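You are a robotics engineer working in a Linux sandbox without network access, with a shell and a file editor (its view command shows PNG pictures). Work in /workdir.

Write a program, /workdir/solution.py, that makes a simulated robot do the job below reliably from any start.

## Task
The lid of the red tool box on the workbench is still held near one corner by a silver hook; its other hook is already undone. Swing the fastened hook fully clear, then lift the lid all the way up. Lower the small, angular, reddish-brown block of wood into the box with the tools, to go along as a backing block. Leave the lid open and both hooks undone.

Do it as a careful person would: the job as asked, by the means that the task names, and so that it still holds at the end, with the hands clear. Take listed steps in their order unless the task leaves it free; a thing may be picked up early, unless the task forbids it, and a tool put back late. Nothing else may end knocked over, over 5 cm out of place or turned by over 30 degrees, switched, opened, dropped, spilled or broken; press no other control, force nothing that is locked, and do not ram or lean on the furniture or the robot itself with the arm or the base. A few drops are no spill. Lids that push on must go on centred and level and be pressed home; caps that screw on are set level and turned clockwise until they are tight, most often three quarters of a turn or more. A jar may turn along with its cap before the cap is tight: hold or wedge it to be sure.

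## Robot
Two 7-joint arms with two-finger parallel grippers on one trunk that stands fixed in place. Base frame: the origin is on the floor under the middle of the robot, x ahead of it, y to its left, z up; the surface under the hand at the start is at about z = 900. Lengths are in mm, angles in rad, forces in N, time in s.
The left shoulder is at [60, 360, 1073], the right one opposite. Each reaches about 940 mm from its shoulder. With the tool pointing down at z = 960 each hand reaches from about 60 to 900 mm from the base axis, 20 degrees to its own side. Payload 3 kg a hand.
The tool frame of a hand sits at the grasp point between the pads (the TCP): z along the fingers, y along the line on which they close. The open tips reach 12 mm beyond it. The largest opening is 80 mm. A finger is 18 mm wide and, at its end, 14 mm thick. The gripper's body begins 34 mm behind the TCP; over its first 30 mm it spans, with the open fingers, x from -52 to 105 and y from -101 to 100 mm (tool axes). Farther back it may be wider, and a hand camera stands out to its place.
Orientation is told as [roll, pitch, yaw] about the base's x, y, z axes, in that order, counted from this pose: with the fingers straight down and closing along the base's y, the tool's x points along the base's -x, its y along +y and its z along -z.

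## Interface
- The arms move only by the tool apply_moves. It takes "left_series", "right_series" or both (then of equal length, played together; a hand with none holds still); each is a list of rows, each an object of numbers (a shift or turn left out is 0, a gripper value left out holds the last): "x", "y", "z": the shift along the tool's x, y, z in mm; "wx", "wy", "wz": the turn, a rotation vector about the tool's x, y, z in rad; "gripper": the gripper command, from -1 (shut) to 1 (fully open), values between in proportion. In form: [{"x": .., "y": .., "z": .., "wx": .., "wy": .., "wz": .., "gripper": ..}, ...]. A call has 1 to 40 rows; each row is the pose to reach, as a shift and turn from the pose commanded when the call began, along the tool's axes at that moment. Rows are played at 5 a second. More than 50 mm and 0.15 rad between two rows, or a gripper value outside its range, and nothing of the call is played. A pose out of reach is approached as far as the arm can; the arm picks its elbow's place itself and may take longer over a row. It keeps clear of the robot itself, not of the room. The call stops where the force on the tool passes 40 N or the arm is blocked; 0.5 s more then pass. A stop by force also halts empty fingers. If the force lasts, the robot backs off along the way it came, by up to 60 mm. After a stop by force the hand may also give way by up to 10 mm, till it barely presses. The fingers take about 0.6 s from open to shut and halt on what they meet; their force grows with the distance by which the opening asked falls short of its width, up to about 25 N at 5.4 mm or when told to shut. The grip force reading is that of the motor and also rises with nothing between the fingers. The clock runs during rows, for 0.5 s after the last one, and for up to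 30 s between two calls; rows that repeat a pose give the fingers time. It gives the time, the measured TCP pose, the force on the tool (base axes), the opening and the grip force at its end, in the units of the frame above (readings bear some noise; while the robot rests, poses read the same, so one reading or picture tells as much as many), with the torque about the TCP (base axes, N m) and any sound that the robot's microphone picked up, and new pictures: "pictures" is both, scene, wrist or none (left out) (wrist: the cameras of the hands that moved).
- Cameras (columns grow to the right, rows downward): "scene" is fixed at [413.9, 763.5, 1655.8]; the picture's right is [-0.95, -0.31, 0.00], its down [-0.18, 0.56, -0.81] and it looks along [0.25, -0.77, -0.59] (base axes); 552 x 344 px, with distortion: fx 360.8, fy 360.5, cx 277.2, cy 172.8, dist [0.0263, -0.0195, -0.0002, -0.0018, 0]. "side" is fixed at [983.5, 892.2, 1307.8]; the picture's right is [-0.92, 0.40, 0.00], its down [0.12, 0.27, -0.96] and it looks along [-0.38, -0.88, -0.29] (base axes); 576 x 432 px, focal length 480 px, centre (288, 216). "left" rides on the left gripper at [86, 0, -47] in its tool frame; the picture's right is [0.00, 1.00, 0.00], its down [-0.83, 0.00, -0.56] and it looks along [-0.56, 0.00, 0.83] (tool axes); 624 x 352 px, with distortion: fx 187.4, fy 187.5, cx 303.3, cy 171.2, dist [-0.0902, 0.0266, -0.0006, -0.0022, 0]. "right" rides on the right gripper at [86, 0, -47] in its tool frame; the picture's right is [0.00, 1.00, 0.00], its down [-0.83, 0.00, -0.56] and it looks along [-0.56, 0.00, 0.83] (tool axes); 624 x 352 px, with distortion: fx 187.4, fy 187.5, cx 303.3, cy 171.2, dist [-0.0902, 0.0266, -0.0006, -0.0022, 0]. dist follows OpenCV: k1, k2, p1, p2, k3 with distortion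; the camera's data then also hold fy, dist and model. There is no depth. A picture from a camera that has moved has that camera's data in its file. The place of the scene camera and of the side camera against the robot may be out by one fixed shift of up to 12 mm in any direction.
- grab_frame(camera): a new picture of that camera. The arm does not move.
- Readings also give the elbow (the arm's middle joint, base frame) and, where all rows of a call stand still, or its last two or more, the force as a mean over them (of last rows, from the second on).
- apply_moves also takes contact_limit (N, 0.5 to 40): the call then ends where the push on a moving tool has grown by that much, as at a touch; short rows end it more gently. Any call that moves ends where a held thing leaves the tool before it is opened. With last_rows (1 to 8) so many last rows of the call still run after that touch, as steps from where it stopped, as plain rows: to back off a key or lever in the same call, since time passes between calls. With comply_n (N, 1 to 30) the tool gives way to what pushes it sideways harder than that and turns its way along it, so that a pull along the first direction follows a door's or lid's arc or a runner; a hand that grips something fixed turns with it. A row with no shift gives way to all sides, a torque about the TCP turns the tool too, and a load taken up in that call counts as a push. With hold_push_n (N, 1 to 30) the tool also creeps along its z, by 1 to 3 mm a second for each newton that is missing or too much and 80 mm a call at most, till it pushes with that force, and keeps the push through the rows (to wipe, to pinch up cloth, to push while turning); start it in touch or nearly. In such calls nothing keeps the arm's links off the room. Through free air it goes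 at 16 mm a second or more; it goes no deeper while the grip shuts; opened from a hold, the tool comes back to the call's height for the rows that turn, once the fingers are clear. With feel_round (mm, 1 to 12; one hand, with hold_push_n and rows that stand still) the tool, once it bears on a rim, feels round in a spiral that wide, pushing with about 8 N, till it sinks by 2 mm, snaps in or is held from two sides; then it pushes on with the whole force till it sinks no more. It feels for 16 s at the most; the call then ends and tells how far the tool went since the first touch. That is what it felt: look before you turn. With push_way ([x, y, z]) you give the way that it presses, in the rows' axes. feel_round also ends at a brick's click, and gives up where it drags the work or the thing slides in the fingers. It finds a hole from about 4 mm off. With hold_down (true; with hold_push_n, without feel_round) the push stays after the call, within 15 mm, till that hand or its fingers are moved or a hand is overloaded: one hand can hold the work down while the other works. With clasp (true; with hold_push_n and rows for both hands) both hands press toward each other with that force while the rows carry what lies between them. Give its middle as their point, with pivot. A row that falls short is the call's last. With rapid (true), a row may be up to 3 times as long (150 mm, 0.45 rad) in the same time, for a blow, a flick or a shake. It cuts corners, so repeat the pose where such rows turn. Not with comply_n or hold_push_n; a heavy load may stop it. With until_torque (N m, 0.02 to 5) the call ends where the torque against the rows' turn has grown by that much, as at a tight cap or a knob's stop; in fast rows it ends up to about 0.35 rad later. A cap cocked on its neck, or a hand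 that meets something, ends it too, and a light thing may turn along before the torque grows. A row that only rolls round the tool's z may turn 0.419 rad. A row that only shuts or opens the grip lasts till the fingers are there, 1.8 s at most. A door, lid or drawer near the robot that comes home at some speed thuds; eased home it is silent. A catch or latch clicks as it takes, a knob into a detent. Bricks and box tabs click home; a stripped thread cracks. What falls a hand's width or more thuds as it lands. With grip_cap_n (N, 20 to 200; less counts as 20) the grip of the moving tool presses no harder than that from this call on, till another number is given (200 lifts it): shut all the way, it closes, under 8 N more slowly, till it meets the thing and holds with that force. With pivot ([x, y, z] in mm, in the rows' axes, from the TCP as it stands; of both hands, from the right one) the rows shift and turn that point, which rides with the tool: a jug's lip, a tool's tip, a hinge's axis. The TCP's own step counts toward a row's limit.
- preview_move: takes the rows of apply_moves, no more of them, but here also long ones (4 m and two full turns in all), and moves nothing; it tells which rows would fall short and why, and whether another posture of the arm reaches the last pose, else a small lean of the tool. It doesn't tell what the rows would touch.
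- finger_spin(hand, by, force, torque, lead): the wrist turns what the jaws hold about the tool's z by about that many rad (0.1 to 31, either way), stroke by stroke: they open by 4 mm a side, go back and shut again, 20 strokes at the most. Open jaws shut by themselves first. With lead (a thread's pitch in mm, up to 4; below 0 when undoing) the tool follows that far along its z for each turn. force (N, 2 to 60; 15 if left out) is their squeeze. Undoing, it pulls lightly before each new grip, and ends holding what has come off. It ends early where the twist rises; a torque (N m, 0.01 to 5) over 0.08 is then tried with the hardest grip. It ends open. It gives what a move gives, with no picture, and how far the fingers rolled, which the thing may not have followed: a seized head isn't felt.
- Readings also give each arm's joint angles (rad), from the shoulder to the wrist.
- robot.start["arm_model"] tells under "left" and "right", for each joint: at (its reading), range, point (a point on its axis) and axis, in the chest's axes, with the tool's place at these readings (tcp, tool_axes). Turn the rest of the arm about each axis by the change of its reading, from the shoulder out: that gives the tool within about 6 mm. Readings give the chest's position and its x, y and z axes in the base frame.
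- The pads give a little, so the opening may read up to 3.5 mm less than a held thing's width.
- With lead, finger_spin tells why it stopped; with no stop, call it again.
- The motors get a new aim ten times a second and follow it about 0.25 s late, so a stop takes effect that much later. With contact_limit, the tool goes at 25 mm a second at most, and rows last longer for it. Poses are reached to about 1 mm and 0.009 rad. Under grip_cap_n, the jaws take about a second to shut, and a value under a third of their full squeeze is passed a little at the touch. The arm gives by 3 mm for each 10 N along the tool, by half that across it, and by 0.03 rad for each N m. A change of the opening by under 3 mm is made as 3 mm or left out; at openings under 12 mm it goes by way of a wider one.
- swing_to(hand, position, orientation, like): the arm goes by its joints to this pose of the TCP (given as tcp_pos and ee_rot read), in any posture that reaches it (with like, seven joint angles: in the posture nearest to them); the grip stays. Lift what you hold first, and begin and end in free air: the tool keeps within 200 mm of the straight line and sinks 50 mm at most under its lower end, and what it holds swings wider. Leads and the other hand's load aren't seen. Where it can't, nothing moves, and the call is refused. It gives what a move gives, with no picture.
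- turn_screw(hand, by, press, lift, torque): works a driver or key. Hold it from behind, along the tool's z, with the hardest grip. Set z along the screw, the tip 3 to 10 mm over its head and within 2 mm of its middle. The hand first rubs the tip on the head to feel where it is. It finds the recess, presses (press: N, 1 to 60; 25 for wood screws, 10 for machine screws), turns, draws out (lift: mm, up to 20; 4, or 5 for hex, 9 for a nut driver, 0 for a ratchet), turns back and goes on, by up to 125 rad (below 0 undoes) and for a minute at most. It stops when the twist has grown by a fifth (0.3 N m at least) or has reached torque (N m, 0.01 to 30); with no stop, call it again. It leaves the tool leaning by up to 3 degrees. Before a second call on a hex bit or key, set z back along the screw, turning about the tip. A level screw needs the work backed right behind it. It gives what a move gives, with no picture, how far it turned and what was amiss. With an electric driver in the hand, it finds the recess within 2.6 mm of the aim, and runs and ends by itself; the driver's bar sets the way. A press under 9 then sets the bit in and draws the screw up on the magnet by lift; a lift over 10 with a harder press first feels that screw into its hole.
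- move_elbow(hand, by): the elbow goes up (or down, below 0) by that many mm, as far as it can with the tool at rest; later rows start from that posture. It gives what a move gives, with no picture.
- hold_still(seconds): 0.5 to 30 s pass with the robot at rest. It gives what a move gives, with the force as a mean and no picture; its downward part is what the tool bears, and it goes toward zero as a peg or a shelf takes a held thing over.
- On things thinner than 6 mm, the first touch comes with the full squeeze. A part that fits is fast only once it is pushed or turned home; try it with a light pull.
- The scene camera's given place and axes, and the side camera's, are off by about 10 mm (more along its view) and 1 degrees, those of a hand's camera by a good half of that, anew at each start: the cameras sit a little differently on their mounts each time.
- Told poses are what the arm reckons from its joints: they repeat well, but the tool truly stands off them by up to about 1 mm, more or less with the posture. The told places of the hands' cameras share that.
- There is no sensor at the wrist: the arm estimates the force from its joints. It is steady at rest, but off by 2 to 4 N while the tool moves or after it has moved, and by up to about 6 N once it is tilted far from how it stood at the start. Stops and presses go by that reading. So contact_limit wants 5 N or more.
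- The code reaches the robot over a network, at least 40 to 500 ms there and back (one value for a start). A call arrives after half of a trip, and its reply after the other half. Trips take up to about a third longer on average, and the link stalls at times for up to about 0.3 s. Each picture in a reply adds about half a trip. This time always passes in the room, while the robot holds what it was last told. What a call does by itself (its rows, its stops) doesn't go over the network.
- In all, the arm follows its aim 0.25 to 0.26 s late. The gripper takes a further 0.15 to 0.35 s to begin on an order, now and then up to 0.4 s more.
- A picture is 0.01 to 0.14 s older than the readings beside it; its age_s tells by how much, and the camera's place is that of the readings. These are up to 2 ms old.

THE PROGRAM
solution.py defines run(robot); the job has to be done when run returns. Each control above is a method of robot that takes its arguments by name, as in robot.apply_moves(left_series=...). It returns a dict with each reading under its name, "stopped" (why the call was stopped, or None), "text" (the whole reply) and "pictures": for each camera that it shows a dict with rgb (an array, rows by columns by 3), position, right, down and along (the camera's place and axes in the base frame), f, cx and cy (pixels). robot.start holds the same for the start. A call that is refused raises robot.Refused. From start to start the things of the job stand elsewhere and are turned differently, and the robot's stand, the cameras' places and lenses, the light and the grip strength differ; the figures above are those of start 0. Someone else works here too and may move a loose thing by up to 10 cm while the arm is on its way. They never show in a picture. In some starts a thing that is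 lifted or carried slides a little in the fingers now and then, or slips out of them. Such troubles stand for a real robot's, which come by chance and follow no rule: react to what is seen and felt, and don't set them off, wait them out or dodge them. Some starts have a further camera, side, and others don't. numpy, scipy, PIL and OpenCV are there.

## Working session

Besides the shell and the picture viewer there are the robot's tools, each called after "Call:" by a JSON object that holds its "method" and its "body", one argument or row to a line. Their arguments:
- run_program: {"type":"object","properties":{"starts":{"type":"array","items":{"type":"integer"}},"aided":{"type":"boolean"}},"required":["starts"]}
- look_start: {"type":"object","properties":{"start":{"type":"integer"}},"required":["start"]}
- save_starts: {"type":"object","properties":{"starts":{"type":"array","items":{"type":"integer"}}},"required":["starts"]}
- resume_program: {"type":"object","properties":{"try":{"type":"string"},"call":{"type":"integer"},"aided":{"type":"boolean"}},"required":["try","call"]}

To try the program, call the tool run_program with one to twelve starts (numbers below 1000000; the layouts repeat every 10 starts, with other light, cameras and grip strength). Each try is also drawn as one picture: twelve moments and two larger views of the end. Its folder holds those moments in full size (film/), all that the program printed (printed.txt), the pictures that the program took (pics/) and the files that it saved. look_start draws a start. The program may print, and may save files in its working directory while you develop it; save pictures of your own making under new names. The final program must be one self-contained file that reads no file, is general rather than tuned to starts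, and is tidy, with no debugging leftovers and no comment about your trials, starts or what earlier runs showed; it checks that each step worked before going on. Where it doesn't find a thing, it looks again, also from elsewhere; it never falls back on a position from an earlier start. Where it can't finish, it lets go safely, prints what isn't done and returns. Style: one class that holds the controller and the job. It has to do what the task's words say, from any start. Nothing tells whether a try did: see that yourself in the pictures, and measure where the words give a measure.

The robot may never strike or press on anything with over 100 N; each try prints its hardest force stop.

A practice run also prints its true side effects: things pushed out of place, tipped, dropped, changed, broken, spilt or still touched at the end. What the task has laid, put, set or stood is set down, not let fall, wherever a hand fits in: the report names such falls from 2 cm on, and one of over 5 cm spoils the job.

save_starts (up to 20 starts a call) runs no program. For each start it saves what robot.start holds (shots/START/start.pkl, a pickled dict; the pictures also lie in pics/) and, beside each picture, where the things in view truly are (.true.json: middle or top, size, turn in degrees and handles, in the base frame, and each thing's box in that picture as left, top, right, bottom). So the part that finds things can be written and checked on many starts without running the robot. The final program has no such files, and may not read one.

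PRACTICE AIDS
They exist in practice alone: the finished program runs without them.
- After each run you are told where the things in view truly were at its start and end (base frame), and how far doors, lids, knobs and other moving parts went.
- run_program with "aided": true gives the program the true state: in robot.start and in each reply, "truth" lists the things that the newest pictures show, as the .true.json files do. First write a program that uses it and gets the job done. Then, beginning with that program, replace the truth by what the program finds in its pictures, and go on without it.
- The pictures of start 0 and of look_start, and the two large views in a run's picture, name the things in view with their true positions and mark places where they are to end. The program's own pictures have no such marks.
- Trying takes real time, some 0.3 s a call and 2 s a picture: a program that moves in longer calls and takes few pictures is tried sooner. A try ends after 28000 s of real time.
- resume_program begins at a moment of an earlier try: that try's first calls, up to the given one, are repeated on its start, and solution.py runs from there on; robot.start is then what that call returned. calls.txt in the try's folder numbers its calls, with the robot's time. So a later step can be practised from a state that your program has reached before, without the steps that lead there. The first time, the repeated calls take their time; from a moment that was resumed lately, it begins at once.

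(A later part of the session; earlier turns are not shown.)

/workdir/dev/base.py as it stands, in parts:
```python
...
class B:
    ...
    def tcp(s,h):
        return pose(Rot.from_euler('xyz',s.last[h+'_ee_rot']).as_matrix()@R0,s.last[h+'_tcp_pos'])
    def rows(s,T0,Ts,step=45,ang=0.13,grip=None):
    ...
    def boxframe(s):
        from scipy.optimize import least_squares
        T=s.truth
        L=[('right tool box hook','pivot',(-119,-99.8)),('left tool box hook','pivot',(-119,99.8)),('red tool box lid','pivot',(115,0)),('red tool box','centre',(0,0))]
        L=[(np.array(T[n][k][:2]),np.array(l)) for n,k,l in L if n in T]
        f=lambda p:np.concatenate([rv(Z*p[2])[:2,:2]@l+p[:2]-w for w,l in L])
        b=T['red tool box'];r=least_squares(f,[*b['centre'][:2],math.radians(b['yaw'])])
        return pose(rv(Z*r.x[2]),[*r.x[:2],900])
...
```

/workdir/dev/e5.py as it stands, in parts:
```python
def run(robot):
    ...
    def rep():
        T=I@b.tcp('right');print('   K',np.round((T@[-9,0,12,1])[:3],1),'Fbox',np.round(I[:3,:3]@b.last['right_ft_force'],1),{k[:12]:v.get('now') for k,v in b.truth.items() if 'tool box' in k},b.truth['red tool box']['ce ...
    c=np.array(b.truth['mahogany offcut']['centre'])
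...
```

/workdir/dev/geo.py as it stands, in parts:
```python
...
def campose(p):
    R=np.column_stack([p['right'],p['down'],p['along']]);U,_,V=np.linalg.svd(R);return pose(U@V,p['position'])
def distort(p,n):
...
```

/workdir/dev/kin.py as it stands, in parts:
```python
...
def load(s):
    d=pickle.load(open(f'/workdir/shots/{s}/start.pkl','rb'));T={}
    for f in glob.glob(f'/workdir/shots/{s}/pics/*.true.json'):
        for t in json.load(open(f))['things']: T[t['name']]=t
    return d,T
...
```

View /tmp/m.png

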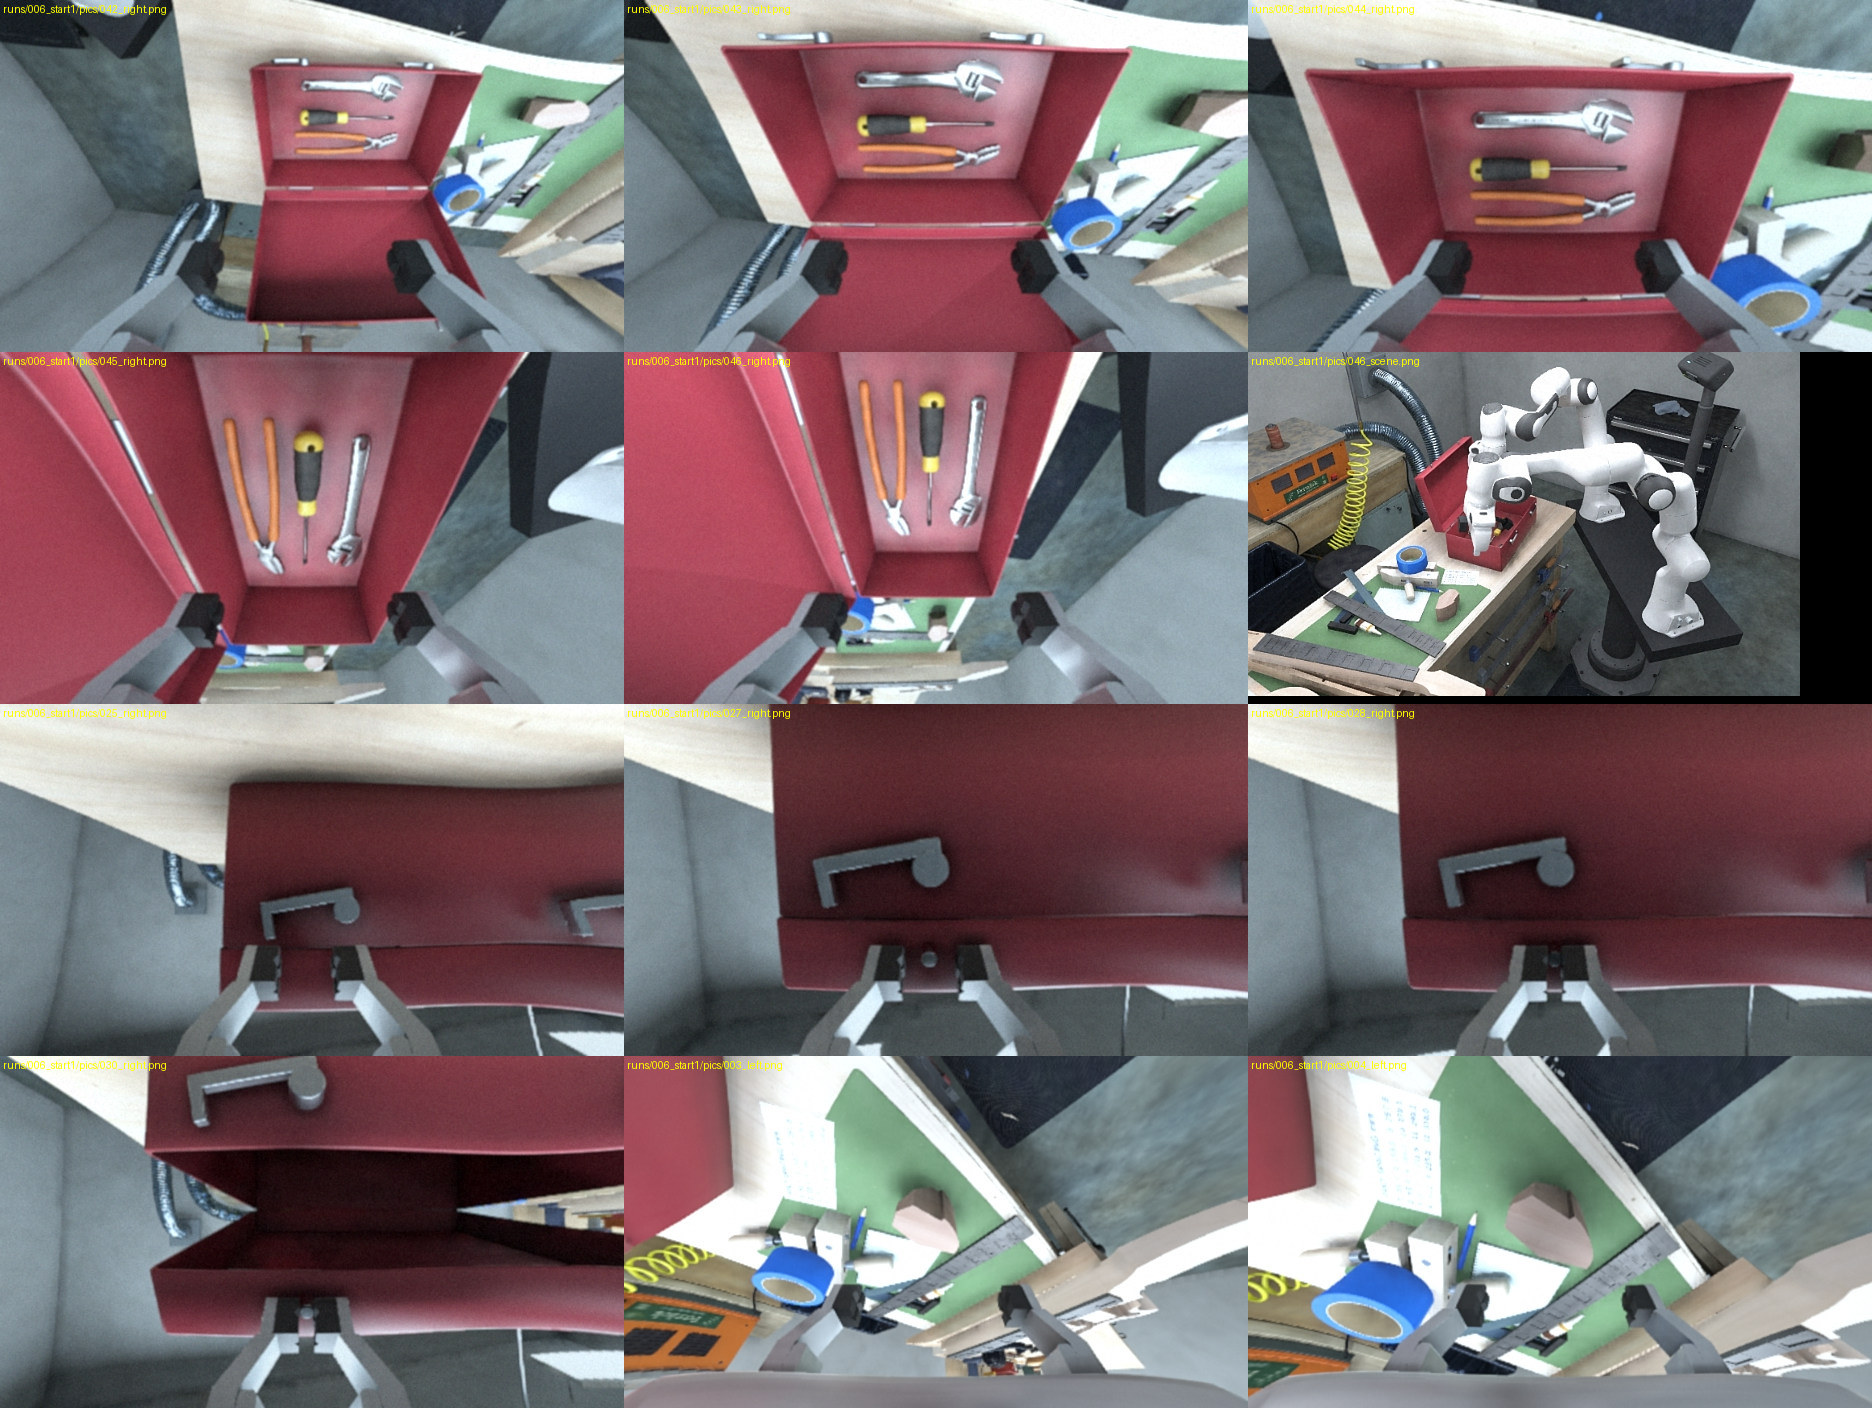

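```bash
cd /workdir; grep -E "^(left|right) t" runs/006_start1/printed.txt | cut -c1-220; grep -v -E "^(left|right) t|   K" runs/006_start1/printed.txt | cut -c1-400 | head -20
```

```text
left t 2.1 err [ 0.1 -0.7  0.3] 0.005 F [-0.3, -1.1, 0.2] op 80.0 0.0 q [0.236, -0.354, -0.01, 2.079, 0.066, 1.257, -0.417] None
left t 4.5 err [-0.5  1.  -0.9] 0.004 F [0.0, -0.4, 1.1] op 80.0 0.1 q [0.143, 0.421, -0.075, 1.508, 0.024, 1.037, 0.068] None
left t 6.1 err [0.4 0.  0.1] 0.004 F [-0.2, -0.5, 1.6] op 80.0 0.1 q [0.108, 0.82, -0.063, 0.908, 0.047, 1.421, 0.056] None
left t 7.9 err [-0.6  0.7  0.2] 0.007 F [0.9, 0.3, 0.2] op 80.0 0.0 q [0.15, 0.49, -0.079, 1.667, 0.021, 0.723, 0.079] None
left t 10.2 err [ 0.  -0.7  0.1] 0.007 F [-0.8, 1.0, 1.4] op 80.0 0.1 q [0.375, 0.588, -0.272, 1.48, -0.066, 0.918, 0.89] None
left t 12.6 err [ 0.1  0.  -0.5] 0.006 F [-0.8, -0.5, 1.7] op 80.0 0.1 q [0.365, 0.869, -0.337, 0.974, 0.089, 1.319, 1.517] None
left t 14.1 err [-15.3  -2.4  -0.8] 0.299 F [1.1, 1.1, 0.6] op 80.0 0.0 q [0.257, 1.087, -0.325, 0.562, 0.211, 1.527, 1.894] None
left t 15.7 err [ -5.5 -33.9 -16.9] 0.312 F [0.3, -1.5, 1.6] op 80.0 0.1 q [0.136, 1.119, -0.222, 0.428, 0.171, 1.597, 1.403] None
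left t 20.1 err [-0.1  0.4  0. ] 0.004 F [1.0, -0.2, 1.1] op 80.0 0.1 q [-0.119, 0.543, 0.152, 1.545, 0.112, 0.859, -0.757] None
left t 22.4 err [-0.2  0.2 -0.1] 0.002 F [-0.3, -0.3, 1.2] op 80.0 0.1 q [-0.18, 0.787, 0.246, 1.101, -0.003, 1.237, -1.4] None
left t 24.4 err [-5.6  1.4 -0.2] 0.104 F [0.0, -0.5, 0.9] op 80.0 0.0 q [-0.058, 1.121, 0.239, 0.485, -0.192, 1.55, -1.941] None
left t 25.8 err [ -2.1  54.5 -27.8] 0.65 F [-0.6, -0.2, 0.9] op 80.0 0.0 q [-0.007, 1.121, 0.19, 0.449, -0.155, 1.573, -1.621] None
left t 29.8 err [-0.1 -0.5 -0.1] 0.001 F [0.7, 0.3, 1.2] op 80.0 0.1 q [0.012, 0.262, 0.093, 1.484, -0.044, 1.223, 0.112] None
right t 31.9 err [-0.7 -0.1 -0.8] 0.005 F [0.6, 0.8, 0.2] op 0.0 26.5 q [0.12, -0.415, 0.656, 2.119, -0.101, 1.286, 1.393] None
right t 33.9 err [0.4 0.5 1.2] 0.005 F [-2.4, 1.1, -1.1] op 0.0 27.4 q [-0.492, -0.267, 1.4, 2.396, -0.792, 0.922, 2.065] None
right t 35.6 err [ 0.4 -0.3 -0.4] 0.003 F [0.9, 1.4, -1.9] op 0.0 27.0 q [-0.606, -0.398, 1.44, 2.419, -0.691, 0.796, 1.967] None
right t 40.0 err [-0.7  0.7  6.5] 0.005 F [1.4, 3.0, 2.3] op 0.0 26.5 q [-0.51, -0.634, 1.365, 2.578, -0.428, 0.644, 1.796] stopped in row 19 (right hand): the force on the tool changed by as much as was asked; the comma
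right t 41.3 err [ 0.4 -0.4 -0.1] 0.006 F [-0.2, -0.1, 0.0] op 24.0 0.1 q [-0.394, -0.641, 1.295, 2.566, -0.382, 0.723, 1.77] None
right t 42.5 err [ 0.3 -0.3 -0.5] 0.009 F [-1.1, 0.0, 0.4] op 24.0 0.0 q [-0.534, -0.794, 1.433, 2.482, -0.387, 0.747, 1.778] None
right t 43.9 err [0.  0.7 1. ] 0.005 F [-1.1, 1.8, 0.4] op 24.0 0.1 q [-0.572, -0.798, 1.428, 2.491, -0.405, 0.698, 1.78] None
right t 47.0 err [-0.7  0.7 -0.7] 0.009 F [-1.3, 3.4, -3.2] op 6.5 34.9 q [-0.452, -0.705, 1.211, 2.442, -0.368, 0.777, 1.6] None
right t 48.8 err [-1.   0.8  0.2] 0.007 F [-3.3, 3.1, -1.0] op 6.5 35.1 q [-0.396, -0.621, 1.037, 2.342, -0.318, 0.867, 1.422] None
right t 50.5 err [-1.   0.9  0.5] 0.004 F [-1.8, 2.6, 1.4] op 6.5 35.1 q [-0.401, -0.52, 0.925, 2.203, -0.278, 0.962, 1.267] None
right t 52.3 err [-0.7  1.   1.6] 0.006 F [-0.2, 4.9, 0.9] op 6.5 35.0 q [-0.443, -0.38, 0.86, 2.037, -0.253, 1.054, 1.138] None
right t 54.0 err [-0.1  0.3  2.2] 0.004 F [0.8, 3.0, 4.2] op 6.5 35.6 q [-0.501, -0.195, 0.85, 1.843, -0.276, 1.159, 1.058] None
right t 55.8 err [0.  0.2 2.5] 0.004 F [0.4, 3.2, 7.2] op 6.5 34.9 q [-0.517, 0.038, 0.853, 1.627, -0.349, 1.281, 1.021] None
right t 57.8 err [ 0.8 -0.5  2.5] 0.006 F [2.9, 0.7, 7.8] op 6.5 35.1 q [-0.468, 0.265, 0.822, 1.403, -0.415, 1.398, 0.981] None
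right t 61.4 err [-1.2  0.5 -2.7] 0.004 F [0.9, 0.6, 1.4] op 80.0 0.0 q [-0.422, 0.271, 0.819, 1.274, -0.415, 1.524, 0.97] None
right t 63.7 err [-0.   0.8 -0.2] 0.005 F [-0.3, -0.2, 0.0] op 80.0 0.2 q [-0.417, -0.206, 0.817, 1.682, 0.145, 1.6, 1.018] None
right t 65.7 err [-0.4 -0.5 -0.7] 0.003 F [1.0, 0.9, 0.4] op 80.0 0.0 q [-0.323, 0.265, 0.974, 1.628, -0.223, 1.367, 1.304] None
right t 67.1 err [ 0.5 -0.1  0.3] 0.005 F [-0.5, -0.3, 2.8] op 80.0 0.0 q [-0.342, 0.424, 0.953, 1.618, -0.098, 1.372, 1.23] None
right t 70.8 err [ 0.  -0.  -0.4] 0.004 F [1.1, -0.5, -0.6] op 80.0 0.1 q [-0.838, 0.222, 1.363, 1.922, -0.234, 1.18, -0.34] None
right t 72.2 err [-0.2  0.6  0.5] 0.005 F [-1.2, -0.8, 1.3] op 80.0 0.2 q [-0.574, 0.353, 1.232, 1.641, -0.342, 1.391, -0.248] None
    ['left hand out of reach, approached as far as the arm can: row 4 (row 4: the arm is stretched; short by 4.0 mm and 0.052 rad)']
    ['left hand out of reach, approached as far as the arm can: row 4 (row 4: the arm is stretched; short by 8.0 mm and 0.07 rad)']
    ['left hand out of reach, approached as far as the arm can: row 6 (row 6: the arm is stretched; short by 6.0 mm and 0.105 rad)']
    ['left hand out of reach, approached as far as the arm can: row 3 (row 3: the arm is stretched; short by 6.0 mm and 0.052 rad)']
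    ["stopped in row 19 (right hand): the force on the tool changed by as much as was asked; the commanded pose now lies on the row's line, as far along as the tool got"]
grip right 6.5 35.1 [-0.9, 1.4, 0.8]
grip right 23.5 0.0 [-1.0, -0.5, 1.3]
```

```bash
mkdir -p /workdir/src; cd /workdir/src; cat > a_geo.py <<'E'
"""Undo the tool box's hook, open its lid and set the wooden block inside.

Lengths are in mm, angles in degrees and poses are 4 x 4 matrices. The box frame lies on the
bench under the middle of the box, with x from the hooks to the hinge, y to the left and z up.
"""
import itertools
import math
from types import SimpleNamespace

import cv2
import numpy as np
from scipy import ndimage
from scipy.optimize import least_squares, minimize
from scipy.spatial import ConvexHull
from scipy.spatial.transform import Rotation

X, Y, Z = np.eye(3)
inv, norm = np.linalg.inv, np.linalg.norm


# ---------------------------------------------------------------- geometry

def shift(x, y, z):
    pose = np.eye(4)
    pose[:3, 3] = x, y, z
    return pose


def turn(vector):
    """The turn by a rotation vector in degrees."""
    pose = np.eye(4)
    pose[:3, :3] = cv2.Rodrigues(np.radians(np.asarray(vector, float)))[0]
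    return pose


def turn_of(pose):
    return np.degrees(Rotation.from_matrix(pose[:3, :3]).as_rotvec())


def nudge(values):
    """The pose of six values: a shift and a rotation vector."""
    return shift(*values[:3]) @ turn(values[3:6])


def moved(pose, points):
    return np.asarray(points, float) @ pose[:3, :3].T + pose[:3, 3]


def gap(one, other):
    """Distance and angle between two poses."""
    return norm(one[:3, 3] - other[:3, 3]), norm(turn_of(inv(one) @ other))


def aim(point, heading=0, pitch=0, tip=(0, 0, 0)):
    """Tool pose with its point `tip` at `point`, pitched from straight down toward `heading`."""
    return (shift(*point) @ turn(Z * heading) @ turn(Y * (180 - pitch))
            @ shift(*-np.asarray(tip, float)))


def cuboid(low, high, radius=0):
    """Corners of a cuboid, or points on its edges where these are rounded."""
    low, high = np.array(low, float) + radius, np.array(high, float) - radius
    corners = np.array(list(itertools.product(*zip(low, high))))
    if not radius:
        return corners
    ways = np.vstack([np.eye(3), (1 - np.eye(3)) / math.sqrt(2)])
    outward = np.sign(corners - (low + high) / 2)
    return (corners[:, None] + radius * outward[:, None] * ways).reshape(-1, 3)


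def pin(front, back, radius):
    """Points on the two ends of a cylinder along x."""
    angles = np.linspace(0, 2 * math.pi, 16, endpoint=False)
    return np.array([(x, radius * math.cos(a), radius * math.sin(a))
                     for x in (front, back) for a in angles])


def lattice(*spans):
    """All points of a grid, from one list of values for each axis."""
    return np.stack(np.meshgrid(*spans, indexing='ij'), -1).astype(float)


# ---------------------------------------------------------------- the robot and the things

HANDS = ('left', 'right')
BENCH_Z = 900

BODY = cuboid((-113, -180, -5), (113, 180, 120), 5).clip((-999, -999, 0), (999, 999, 115))
LID = cuboid((-114, -181.5, 110), (114, 181.5, 155.5), 5).clip((-999, -999, 115), 999)
HINGE = shift(115, 0, 115)
LID_OPEN = 105
HOOK_YS = (-100, 100)
HOOK_Z, HOOK_OPEN = 90, 80
HOOK = [pin(-122.3, -113, 7.5), cuboid((-121, -13, -6), (-117, -6, 51)),
        cuboid((-121, -13, 45), (-117, 9, 51))]
PEG_Z = 130


def lid_pose(angle):
    return HINGE @ turn(Y * angle) @ inv(HINGE)


def box_solids(lid_angle=0):
    return [BODY, moved(lid_pose(lid_angle), LID)]


def hook_solids(y, angle):
    return [moved(shift(0, y, HOOK_Z) @ turn(X * angle), solid) for solid in HOOK]


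def hand_solids(opening):
    """The parts of a hand that its own camera sees, with a margin, in the tool frame."""
    inner = opening / 2 - 1
    finger = np.vstack([cuboid((-12, inner, -10), (12, inner + 19, 15)),
                        cuboid((-14, inner, -40), (16, inner + 34, -30))])
    return [finger, finger * (1, -1, 1), cuboid((-30, -105, -60), (30, 105, -31))]


E
cat > c_vis.py <<'E'
# ---------------------------------------------------------------- pictures

def redness(rgb):
    """High on red paint and low on wood, orange, steel and grey, whatever the brightness."""
    red, green, blue = np.moveaxis(rgb, -1, 0)
    return (red - green - np.maximum(green - blue, 0)) / (red + green + blue + 30)


def project(view, points):
    """Pixels of points in the camera's frame."""
    x, y = np.moveaxis(points[..., :2] / np.maximum(points[..., 2:], 1), -1, 0)
    k1, k2, p1, p2, k3 = view.dist
    r2 = np.minimum(x * x + y * y, 1.4 * ((view.centre / view.focal) ** 2).sum())
    gain = 1 + r2 * (k1 + r2 * (k2 + r2 * k3))
    bent = np.stack([x * gain + 2 * p1 * x * y + p2 * (r2 + 2 * x * x),
                     y * gain + 2 * p2 * x * y + p1 * (r2 + 2 * y * y)], -1)
    return bent * view.focal + view.centre


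def cast(view, pixels, height):
    """Where the rays through these pixels meet a level plane."""
    lens = np.array([[view.focal[0], 0, view.centre[0]], [0, view.focal[1], view.centre[1]], Z])
    flat = cv2.undistortPoints(np.asarray(pixels, float).reshape(-1, 1, 2), lens, view.dist)[:, 0]
    rays = np.column_stack([flat, np.ones(len(flat))]) @ view.pose[:3, :3].T
    return view.pose[:3, 3] + rays * (height - view.pose[2, 3]) / np.minimum(rays[:, 2:], -1e-3)


def sample(image, pixels, outside=0):
    """Values of a picture, of one or three channels, between its pixels."""
    if image.ndim == 3:
        return np.stack([sample(image[..., c], pixels, outside) for c in range(3)], -1)
    return ndimage.map_coordinates(image, [pixels[..., 1], pixels[..., 0]], float, 1, cval=outside)


def rim(view, pose, solid, spacing, near=12):
    """Points along the outline of a convex solid at `pose`, their pixels and outward normals."""
    to_camera = inv(view.pose) @ pose
    depth = moved(to_camera, solid)[:, 2]
    ahead = depth > near
    if not ahead.any():
        return np.zeros((0, 3)), np.zeros((0, 2)), np.zeros((0, 2))
    share = ((depth[ahead, None] - near) / (depth[ahead, None] - depth[~ahead]))[..., None]
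    cut = solid[ahead, None] * (1 - share) + solid[~ahead] * share
    solid = np.vstack([solid[ahead], cut.reshape(-1, 3)])
    seen = moved(to_camera, solid)
    flat = seen[:, :2] / seen[:, 2:]
    order = cv2.convexHull(flat.astype(np.float32), returnPoints=False).ravel()
    order = np.append(order, order[0])
    way = np.append(0, np.cumsum(norm(np.diff(flat[order], axis=0), axis=1)))
    count = int(np.clip(way[-1] * view.focal[0] / spacing, 8, 2000))
    place = np.interp((np.arange(count) + 0.5) / count * way[-1], way, np.arange(len(way)))
    first, second = order[place.astype(int)], order[place.astype(int) + 1]
    near_part, far_part = place % 1 * seen[first, 2], (1 - place % 1) * seen[second, 2]
    edges = solid[second] - solid[first]
    points = solid[first] + edges * (near_part / (near_part + far_part))[:, None]
    pixels = project(view, moved(to_camera, points))
    along = project(view, moved(to_camera, points + 1e-3 * edges)) - pixels
    return points, pixels, along[:, ::-1] * (1, -1) / (norm(along, axis=1, keepdims=True) + 1e-12)


def cover(view, pose, solids):
    """Mask of the pixels that these solids cover."""
    mask = np.zeros(view.rgb.shape[:2], np.uint8)
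    for solid in solids:
        pixels = rim(view, pose, solid, 3)[1]
        if len(pixels):
            cv2.fillPoly(mask, [np.round(pixels.clip(-9999, 9999) * 16).astype(np.int32)], 1, shift=4)
    return mask > 0


def outline(view, pose, solids, spacing):
    """Like rim, for the visible outline of several solids together."""
    points, pixels, normals = map(np.vstack, zip(*(rim(view, pose, s, spacing) for s in solids)))
    keep = sample(view.clear, pixels) > 0.99
    if len(solids) > 1:
        keep &= sample(cover(view, pose, solids), pixels + 2.5 * normals) < 0.5
    return points[keep], pixels[keep], normals[keep]


def edge_offsets(view, pixels, normals):
    """Sub-pixel offsets along the normals at which the colours of the two sides are half mixed."""
    colours = sample(view.rgb, pixels[:, None] + normals[:, None] * np.linspace(-2.5, 2.5, 21)[:, None])
    inner, outer = colours[:, :2].mean(1, keepdims=True), colours[:, -2:].mean(1, keepdims=True)
    mix = ((colours - inner) * (outer - inner)).sum(-1) / (((outer - inner) ** 2).sum(-1) + 1e-6)
    return (0.5 - mix.clip(0, 1).mean(1)) * 5.25


def paint_edges(view, pose, solids, reach, red_inside=True):
    """Points on the outline of solids, each with the border of red paint found within reach."""
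    points, pixels, normals = outline(view, pose, solids, 5 if red_inside else 3)
    steps = np.arange(-reach, reach + 0.1, 0.5)
    line = pixels[:, None] + normals[:, None] * steps[:, None]
    drop = sample(view.red, line - 1.5 * normals[:, None]) - sample(view.red, line + 1.5 * normals[:, None])
    drop *= sample(view.clear, line) * (1 if red_inside else -1)
    found = pixels + normals * steps[drop.argmax(1), None]
    found += normals * edge_offsets(view, found, normals)[:, None]
    keep = drop.max(1) > 0.07
    return points[keep], found[keep], normals[keep]


def misses(view, pose, edges, mount=np.eye(4)):
    """How many pixels the model's outline lies outside the edges that were found."""
    points, found, normals = edges
    return ((project(view, moved(inv(view.pose @ mount) @ pose, points)) - found) * normals).sum(1)


def paint_overlap(views, pose, solids):
    """From 0 to 1, how well the solids at this pose agree with the red in the pictures."""
    both = either = 0
    for view in views:
        model = cover(view, pose, solids) & view.clear
        weight = 1 / (view.paint.sum() + 2000)
        both += (model & view.paint).sum() * weight
        either += (model | view.paint).sum() * weight
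    return both / max(either, 1e-9)


def climb(score, start, steps, rounds=80):
    """The nearby values with the highest score, and that score."""
    simplex = np.vstack([start, start + np.diag(steps)])
    best = minimize(lambda values: -score(values), start, method='Nelder-Mead',
                    options=dict(initial_simplex=simplex, maxfev=rounds, xatol=0.3, fatol=1))
    return best.x, -best.fun


def on_bench(values):
    return shift(values[0], values[1], BENCH_Z) @ turn(Z * values[2])


def search_box(views, lid_angle=0):
    """Rough pose of the box from the red in the pictures, and how well it agrees with them."""
    solids = box_solids(lid_angle)
    def score(values):
        return paint_overlap(views, on_bench(values), solids)

    seeds = []
    for view in views:
        if view.paint.sum() > 500:
            middle = np.median(cast(view, np.argwhere(view.paint)[::20, ::-1], BENCH_Z + 120), axis=0)
            seeds += [np.array([*middle[:2], heading]) for heading in range(-180, 180, 20)]
    if not seeds:
        return None, 0
    found = [climb(score, seed, (25, 25, 10), 120) for seed in sorted(seeds, key=score)[-4:]]
    values, agreement = max(found, key=lambda pair: pair[1])
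    return on_bench(values), agreement


def hook_angle(views, box, y):
    """The angle of one hook, and from 0 to 1 how much of it shows as bare steel at that angle."""
    views = [view for view in views if moved(inv(box), view.pose[:3, 3])[0] < -170]
    arm = np.vstack([lattice([-121], [-9.5], np.arange(12, 49, 3)).reshape(-1, 3),
                     lattice([-121], np.arange(-6, 8, 3), [48]).reshape(-1, 3)])
    angles = np.arange(-4, 96, 2)
    shares = np.zeros(len(angles))
    total = 1e-9
    for view in views:
        points = np.stack([moved(box @ shift(0, y, HOOK_Z) @ turn(X * a), arm) for a in angles])
        pixels = project(view, moved(inv(view.pose), points))
        if sample(view.clear, pixels).mean() > 0.9:
            red = sample(view.red, pixels)
            weight = norm(pixels[0, 0] - pixels[-1, -1]) ** 2
            shares += weight * (1 - red / max(np.median(red), 0.1)).clip(0, 1).mean(1)
            total += weight
    return angles[shares.argmax()], shares.max() / total


E
cat > ../dev/lib.py <<'E'
import glob,pickle,json,time,sys,os
for _f in sorted(glob.glob('/workdir/src/[a-d]_*.py')): exec(compile(open(_f).read(),_f,'exec'))
np.set_printoptions(precision=2,suppress=True,linewidth=170)
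def mkview(name,p,tool=None,opening=80,mount=np.eye(4)):
    rgb=p['rgb'].astype(np.float32);pose=np.eye(4);pose[:3,:3]=Rotation.from_matrix(np.column_stack([p['right'],p['down'],p['along']])).as_matrix();pose[:3,3]=p['position']
    v=SimpleNamespace(camera=name,rgb=rgb,told=pose,pose=pose@mount,focal=np.array([p['f'],p.get('fy',p['f'])]),centre=np.array([p['cx'],p['cy']])-.5,dist=np.array(p.get('dist',np.zeros(5)),float),red=cv2.GaussianBlur(redness(rgb),(0,0),.7),tool=tool,opening=opening)
    v.clear=np.pad(np.ones(np.subtract(rgb.shape[:2],8),bool),4)
    if name in HANDS: v.clear&=~cover(v,tool,hand_solids(opening))
    v.paint=(v.red>.1)&v.clear
    return v
def toolof(d,h):
    T=np.eye(4);T[:3,:3]=Rotation.from_euler('xyz',d[h+'_ee_rot']).as_matrix();T[:3,3]=d[h+'_tcp_pos'];return T@turn(Y*180)
def load(s):
    d=pickle.load(open(f'/workdir/shots/{s}/start.pkl','rb'));T={}
    for f in glob.glob(f'/workdir/shots/{s}/pics/*.true.json'):
        for t in json.load(open(f))['things']: T[t['name']]=t
    return d,T
def truebox(T):
    L=[('right tool box hook','pivot',(-119,-99.8)),('left tool box hook','pivot',(-119,99.8)),('red tool box lid','pivot',(115,0)),('red tool box','centre',(0,0))]
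    L=[(np.array(T[n][k][:2]),np.array([*l,0])) for n,k,l in L if n in T]
    b=T['red tool box'];r=least_squares(lambda p:np.concatenate([moved(on_bench(p),l)[:2]-w for w,l in L]),[*b['centre'][:2],b['yaw']])
    return on_bench(r.x)
def startviews(d): return [mkview(c,p,toolof(d,c) if c in HANDS else None) for c,p in d['pictures'].items()]
def err(A,B):
    E=inv(A)@B;return np.r_[E[:3,3],turn_of(E)[2]]
def draw(v,items,scale=2):
    im=cv2.resize(v.rgb.astype(np.uint8),None,fx=scale,fy=scale,interpolation=cv2.INTER_CUBIC)
    for px,col in items:
        for q in px:
            if abs(q).max()<5000: cv2.circle(im,tuple(int(round((a+.5)*scale-.5)) for a in q),1,col,-1)
    return im
def grid(ims,cols,out='/tmp/m.png'):
    h=max(i.shape[0] for i in ims);w=max(i.shape[1] for i in ims);rows=-(-len(ims)//cols);M=np.zeros((rows*h,cols*w,3),np.uint8)
    for k,i in enumerate(ims): M[k//cols*h:k//cols*h+i.shape[0],k%cols*w:k%cols*w+i.shape[1]]=i
    cv2.imwrite(out,M[...,::-1])
E
cd ../dev; cat > t3.py <<'E'
from lib import *
ims=[]
for s in range(20):
    d,T=load(s);V=startviews(d);t=time.time();B,ag=search_box(V);Bt=truebox(T)
    print(s,len(V),err(Bt,B),round(ag,2),round(time.time()-t,1),T['red tool box']['foot_top_z'],d['chest position'],d['arm_model']['left']['point'][0])
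    if s<3:
        for v in V[:4]:
            if v.camera=='side':continue
            p,px,n=outline(v,B,box_solids(),5);im=draw(v,[(px,(0,255,0)),(px+3*n,(0,0,255))],1);im[~v.clear]//=2;ims.append(im)
grid(ims,3)
E
python3 t3.py
```

```text
0 4 [-5.46  4.6   0.   -0.55] 0.87 3.0 [900.0, 1015.0] [0.0, -0.0, 1073.0] [60.0, 360.0, 0.0]
1 4 [-6.73  3.06  0.    0.17] 0.82 2.8 [900.0, 1015.0] [0.1, -0.1, 1073.1] [60.0, 360.0, 0.0]
2 4 [ 6.21 -2.2   0.   -0.22] 0.91 3.9 [900.0, 1015.0] [-0.2, 0.3, 1073.0] [60.0, 360.0, 0.0]
3 4 [ 7.44 -3.39  0.   -0.64] 0.88 3.3 [900.0, 1015.0] [0.1, -0.2, 1073.1] [60.0, 360.0, 0.0]
4 4 [ 0.21  3.51  0.   -0.12] 0.91 3.5 [900.0, 1015.0] [0.2, -0.1, 1073.0] [60.0, 360.0, 0.0]
5 4 [-1.43  6.41  0.   -0.13] 0.88 3.0 [900.0, 1015.0] [-0.1, 0.0, 1073.0] [60.0, 360.0, 0.0]
6 4 [ 1.72  4.2   0.   -0.27] 0.91 2.4 [900.0, 1015.0] [0.1, 0.1, 1073.0] [60.0, 360.0, 0.0]
7 4 [-0.54 -1.61  0.   -0.3 ] 0.9 2.6 [900.0, 1015.0] [0.0, -0.3, 1073.0] [60.0, 360.0, 0.0]
8 4 [10.22  0.94  0.   -4.47] 0.86 2.9 [900.0, 1015.0] [0.1, -0.0, 1073.1] [60.0, 360.0, 0.0]
9 4 [-0.21 -0.43  0.    1.78] 0.86 2.3 [900.0, 1015.0] [0.1, -0.0, 1073.0] [60.0, 360.0, 0.0]
10 4 [ 3.68  1.39  0.   -0.06] 0.88 2.5 [900.0, 1015.0] [-0.0, -0.2, 1073.0] [60.0, 360.0, 0.0]
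11 4 [ 1.14 -0.82  0.    1.9 ] 0.89 2.3 [900.0, 1015.0] [0.1, 0.0, 1073.1] [60.0, 360.0, 0.0]
12 4 [ 1.72 -5.99  0.   -0.69] 0.86 2.3 [900.0, 1015.0] [-0.0, 0.1, 1073.2] [60.0, 360.0, 0.0]
13 4 [ 5.85 -4.2   0.    0.4 ] 0.9 4.0 [900.0, 1015.0] [0.3, 0.2, 1073.2] [60.0, 360.0, 0.0]
14 4 [ 4.54 -2.03  0.   -0.84] 0.85 2.5 [900.0, 1015.0] [-0.1, 0.0, 1073.1] [60.0, 360.0, 0.0]
15 4 [ 5.62 -0.75  0.   -1.5 ] 0.91 3.1 [900.0, 1015.0] [0.1, -0.0, 1073.1] [60.0, 360.0, 0.0]
16 4 [ 5.16  3.54  0.   -1.41] 0.87 2.9 [900.0, 1015.0] [-0.1, -0.1, 1073.2] [60.0, 360.0, 0.0]
17 4 [ 1.04  6.53  0.   -2.31] 0.89 3.4 [900.0, 1015.0] [0.3, 0.0, 1073.0] [60.0, 360.0, 0.0]
18 4 [11.52 -4.38  0.   -2.05] 0.92 2.8 [900.0, 1015.0] [0.1, -0.1, 1072.8] [60.0, 360.0, 0.0]
19 4 [-3.3   3.83  0.    2.06] 0.89 2.5 [900.0, 1015.0] [-0.0, -0.1, 1073.1] [60.0, 360.0, 0.0]
```

View /tmp/m.png

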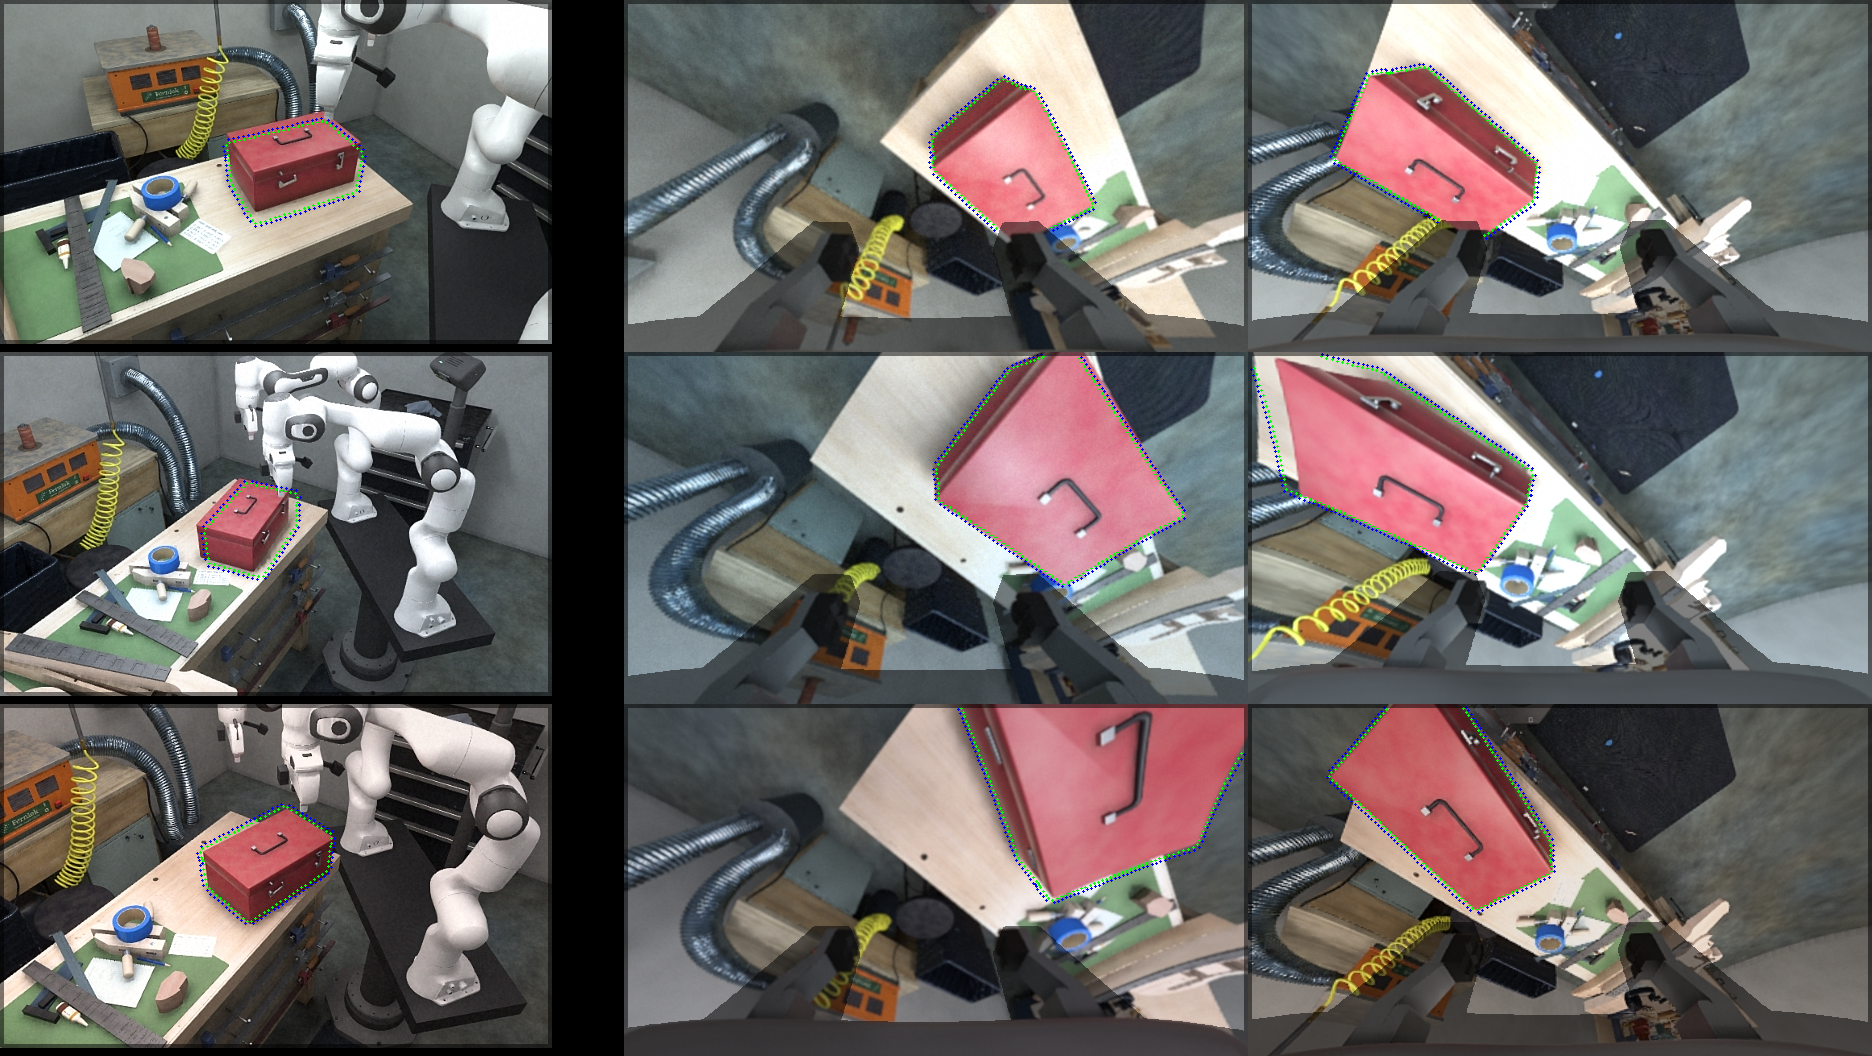

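```bash
cd /workdir/src; cat > d_fit.py <<'E'
def box_edges(view, box, reach, hooks, lid_angle=0):
    """Edges of the box in one picture, with those of the hooks where they show large."""
    edges = [paint_edges(view, box, box_solids(lid_angle), reach)]
    eye = moved(inv(box), view.pose[:3, 3])
    for y, angle in hooks.items():
        if reach <= 6 and eye[0] < -170 and norm(eye - (-120, y, HOOK_Z)) < 300:
            edges.append(paint_edges(view, box, hook_solids(y, angle), min(reach, 3), False))
    return tuple(map(np.vstack, zip(*edges)))


def calibrate(views, box, hooks, reaches):
    """Fit the box and how each camera sits on its mount.

    Gives the box's pose, the mounts and, for each picture, the share of edges that fit.
    """
    cameras = sorted({view.camera for view in views})
    spread = [50, 50, 0.7, 10]
    for camera in cameras:
        spread += [5, 5, 5, 0.4, 0.4, 0.4, 0.2] if camera in HANDS else [12, 12, 12, 1, 1, 1, 0.2]
    values = np.zeros(len(spread))

    def model(values):
        settings = dict(zip(cameras, values[4:].reshape(-1, 7)))
        return (box @ nudge([*values[:3], 0, 0, values[3]]),
                {camera: nudge(s) for camera, s in settings.items()},
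                {camera: s[6] for camera, s in settings.items()})

    def errors(values):
        pose, mounts, bloom = model(values)
        return [misses(view, pose, found, inv(view.pose) @ view.told @ mounts[view.camera])
                + bloom[view.camera] for view, found in zip(views, edges)]

    for reach in reaches:
        edges = [box_edges(view, model(values)[0], reach, hooks) for view in views]
        values = least_squares(lambda v: np.concatenate([*errors(v), v / spread]), values,
                               loss='soft_l1', f_scale=max(0.4, reach / 8), max_nfev=8).x
        pose, mounts, _ = model(values)
        for view in views:
            view.pose = view.told @ mounts[view.camera]
    return pose, mounts, [np.sum(abs(miss) < 1.2) / (len(miss) + 5) for miss in errors(values)]


def refine(views, pose, edges_at, freedoms, reaches):
    """Fit a pose to edges; `freedoms` are the spreads allowed to the six values of a nudge."""
    start, values = pose, np.zeros(6)
    for reach in reaches:
        edges = [edges_at(view, pose, reach) for view in views]

        def errors(values):
            pose = start @ nudge(values * freedoms)
            return np.concatenate([values] + [misses(v, pose, e) for v, e in zip(views, edges)])

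        values = least_squares(errors, values, loss='soft_l1', f_scale=max(0.5, reach / 8), max_nfev=12).x
        pose = start @ nudge(values * freedoms)
    return pose, int(np.sum(abs(errors(values)[6:]) < 1.2))


E
cd ../dev; cat > t4.py <<'E'
from lib import *
log=[l for l in pickle.load(open('../runs/003_start0/log.pkl','rb'))]
d,T=load(0);Bt=truebox(T)
V=[mkview(l['cam'],l['pic'],l['T'].get(l['cam']),l['open'].get(l['cam'],0)) for l in log]
for v in V: print(v.camera,moved(inv(Bt),v.pose[:3,3]),v.pose[:3,2]@Bt[:3,:3])
B,_=search_box(V[:4]);t=time.time()
B,m,q=calibrate(V,B,{},(24,12,6,3));print(err(Bt,B),np.array(q),time.time()-t)
h={y:hook_angle(V,B,y) for y in HOOK_YS};print(h)
print([hook_angle(V,B@turn(Z*180),y) for y in HOOK_YS])
B,m,q=calibrate(V,B,{y:a for y,(a,s) in h.items()},(3,3,2,2));print(err(Bt,B),np.array(q),time.time()-t)
for c,M in m.items(): print(c,M[:3,3],turn_of(M))
ims=[]
for v in V:
    B2,n=refine([v],B,lambda v,p,r:box_edges(v,p,r,{-100:0,100:80}),np.array([20,20,0,0,0,5]),(4,2));print(v.camera,err(B,B2),n)
    e=box_edges(v,B,3,{-100:0,100:80});ms=misses(v,B,e)
    ims.append(draw(v,[(e[1],(0,255,0)),(e[1]+e[2]*ms[:,None]*10,(255,255,0))],1))
grid(ims,3)
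E
python3 t4.py
```

```text
scene [-839.31  456.34  755.8 ] [ 0.73 -0.35 -0.59]
right [ -30.55 -337.7   470.3 ] [ 0.38  0.41 -0.83]
left [-345.69    0.58  466.  ] [ 0.38  0.41 -0.83]
side [-541.4   958.59  407.8 ] [ 0.38 -0.88 -0.29]
right [-145.46 -344.5   427.3 ] [ 0.55  0.09 -0.83]
left [-283.06   -0.3   304.2 ] [ 0.75 -0.   -0.66]
left [-258.1    99.15  168.5 ] [ 0.86 -0.   -0.51]
left [-254.86   99.8   110.6 ] [ 0.96  0.   -0.27]
left [-244.75  201.74  139.5 ] [ 0.69 -0.58 -0.43]
left [-242.99   -4.06  137.6 ] [ 0.69  0.58 -0.43]
left [-204.64   99.64  247.8 ] [ 0.56 -0.01 -0.83]
left [-175.33   98.9   238.8 ] [ 0.56  0.   -0.83]
left [-144.36   99.48  226.6 ] [ 0.56  0.   -0.83]
left [-127.92  340.09  226.9 ] [ 0.19 -0.53 -0.82]
left [-291.27  198.11  361.8 ] [ 0.7   0.   -0.72]
left [-429.93  302.83  363.3 ] [ 0.6   0.35 -0.72]
right [-284.93 -116.36  353.6 ] [ 0.75  0.13 -0.65]
right [-286.1    -0.45  304.6 ] [ 0.75  0.   -0.66]
right [-258.    -97.78  167.1 ] [ 0.85 -0.   -0.52]
right [-255.63  -99.2   111.1 ] [ 0.96  0.   -0.27]
right [-246.32 -202.29  138.  ] [ 0.69  0.58 -0.44]
right [-206.61  -99.18  247.1 ] [ 0.56 -0.01 -0.83]
right [-176.05  -98.9   237.9 ] [ 0.56 -0.   -0.83]
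right [-146.25  -99.7   226.9 ] [ 0.56  0.   -0.83]
right [-129.24 -340.16  225.8 ] [ 0.19  0.53 -0.82]
right [-280.31 -244.2   331.6 ] [ 0.61  0.34 -0.72]
right [-352.34  -93.48  266.8 ] [ 0.76  0.28 -0.59]
left [-307.18  243.86  305.8 ] [ 0.41 -0.7  -0.58]
[ 1.37 -0.95  2.35  0.06] [0.9  0.86 0.92 0.93 0.64 0.94 0.75 0.91 0.71 0.79 0.9  0.4  0.77 0.64 0.93 0.91 0.9  0.93 0.92 0.89 0.6  0.75 0.69 0.92 0.49 0.8  0.89 0.9 ] 3.769577741622925
{-100: (np.int64(0), np.float64(0.9861605763520298)), 100: (np.int64(78), np.float64(0.94549781370578))}
[(np.int64(-4), np.float64(0.0)), (np.int64(-4), np.float64(0.0))]
[ 0.38 -1.35  1.84 -0.02] [0.9  0.94 0.9  0.93 0.81 0.82 0.6  0.8  0.72 0.48 0.73 0.61 0.6  0.68 0.92 0.9  0.91 0.81 0.79 0.74 0.5  0.68 0.61 0.36 0.53 0.83 0.87 0.88] 7.987066745758057
left [-7.2   3.89 -2.56] [ 0.31 -0.18  0.23]
right [-3.32  4.78  1.75] [ 0.18 -0.37  0.28]
scene [ -1.64   2.03 -14.9 ] [-1.27  0.29 -0.15]
side [-8.34  5.51 -2.07] [ 0.6   0.13 -0.06]
scene [ 0.01 -0.03  0.    0.07] 72
right [-0.28  1.94  0.   -0.14] 91
left [ 0.13 -0.48  0.    0.18] 108
side [-0.05  0.1   0.    0.03] 91
right [ 0.85 -1.98  0.   -0.21] 108
left [-0.28  0.7   0.    0.14] 176
left [ 0.82 -1.38  0.   -0.19] 255
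left [ 0.46 -0.5   0.   -0.26] 285
left [ 1.5  -0.81  0.    0.32] 116
left [1.69 2.27 0.   0.17] 130
left [-0.17  0.94  0.    0.07] 214
left [ 0.83 -0.27  0.   -0.15] 157
left [1.52 0.73 0.   0.23] 41
left [ 4.77 -0.75  0.    0.18] 41
left [-0.46  0.17  0.   -0.04] 128
left [-1.49 -1.51  0.    0.26] 90
right [-0.    0.54  0.   -0.24] 119
right [-1.06  0.07  0.    0.06] 185
right [0.54 0.41 0.   0.07] 271
right [ 0.6  -0.09  0.    0.22] 270
right [ 2.74  2.69  0.   -0.39] 95
right [-0.2  -0.37  0.   -0.14] 164
right [-0.03  0.89  0.    0.03] 117
right [-0.02 -0.14  0.    0.49] 59
right [ 4.81  2.38  0.   -0.38] 43
right [ 0.52  2.25  0.   -0.28] 82
right [ 0.76 -0.    0.   -0.23] 123
left [ 1.37 -0.35  0.    0.15] 92
```

View /tmp/m.png

```text
read_image /tmp/m.png failed: ret.returncode=1, ret.stderr=b'convert: the picture is 1872x4320 pixels; each side may be at most 4096\n'
```

```bash
cd /workdir/dev; python3 - <<'E'
import cv2
m=cv2.imread('/tmp/m.png');print(m.shape)
import numpy as np
t=[m[k//3*432:k//3*432+352,k%3*624:k%3*624+624] for k in (5,7,8,9,11,13,17,19,20,22,23,24)]
cv2.imwrite('/tmp/m1.png',np.vstack([np.hstack(t[i:i+3]) for i in range(0,12,3)]))
E
```

```text
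(4320, 1872, 3)
```

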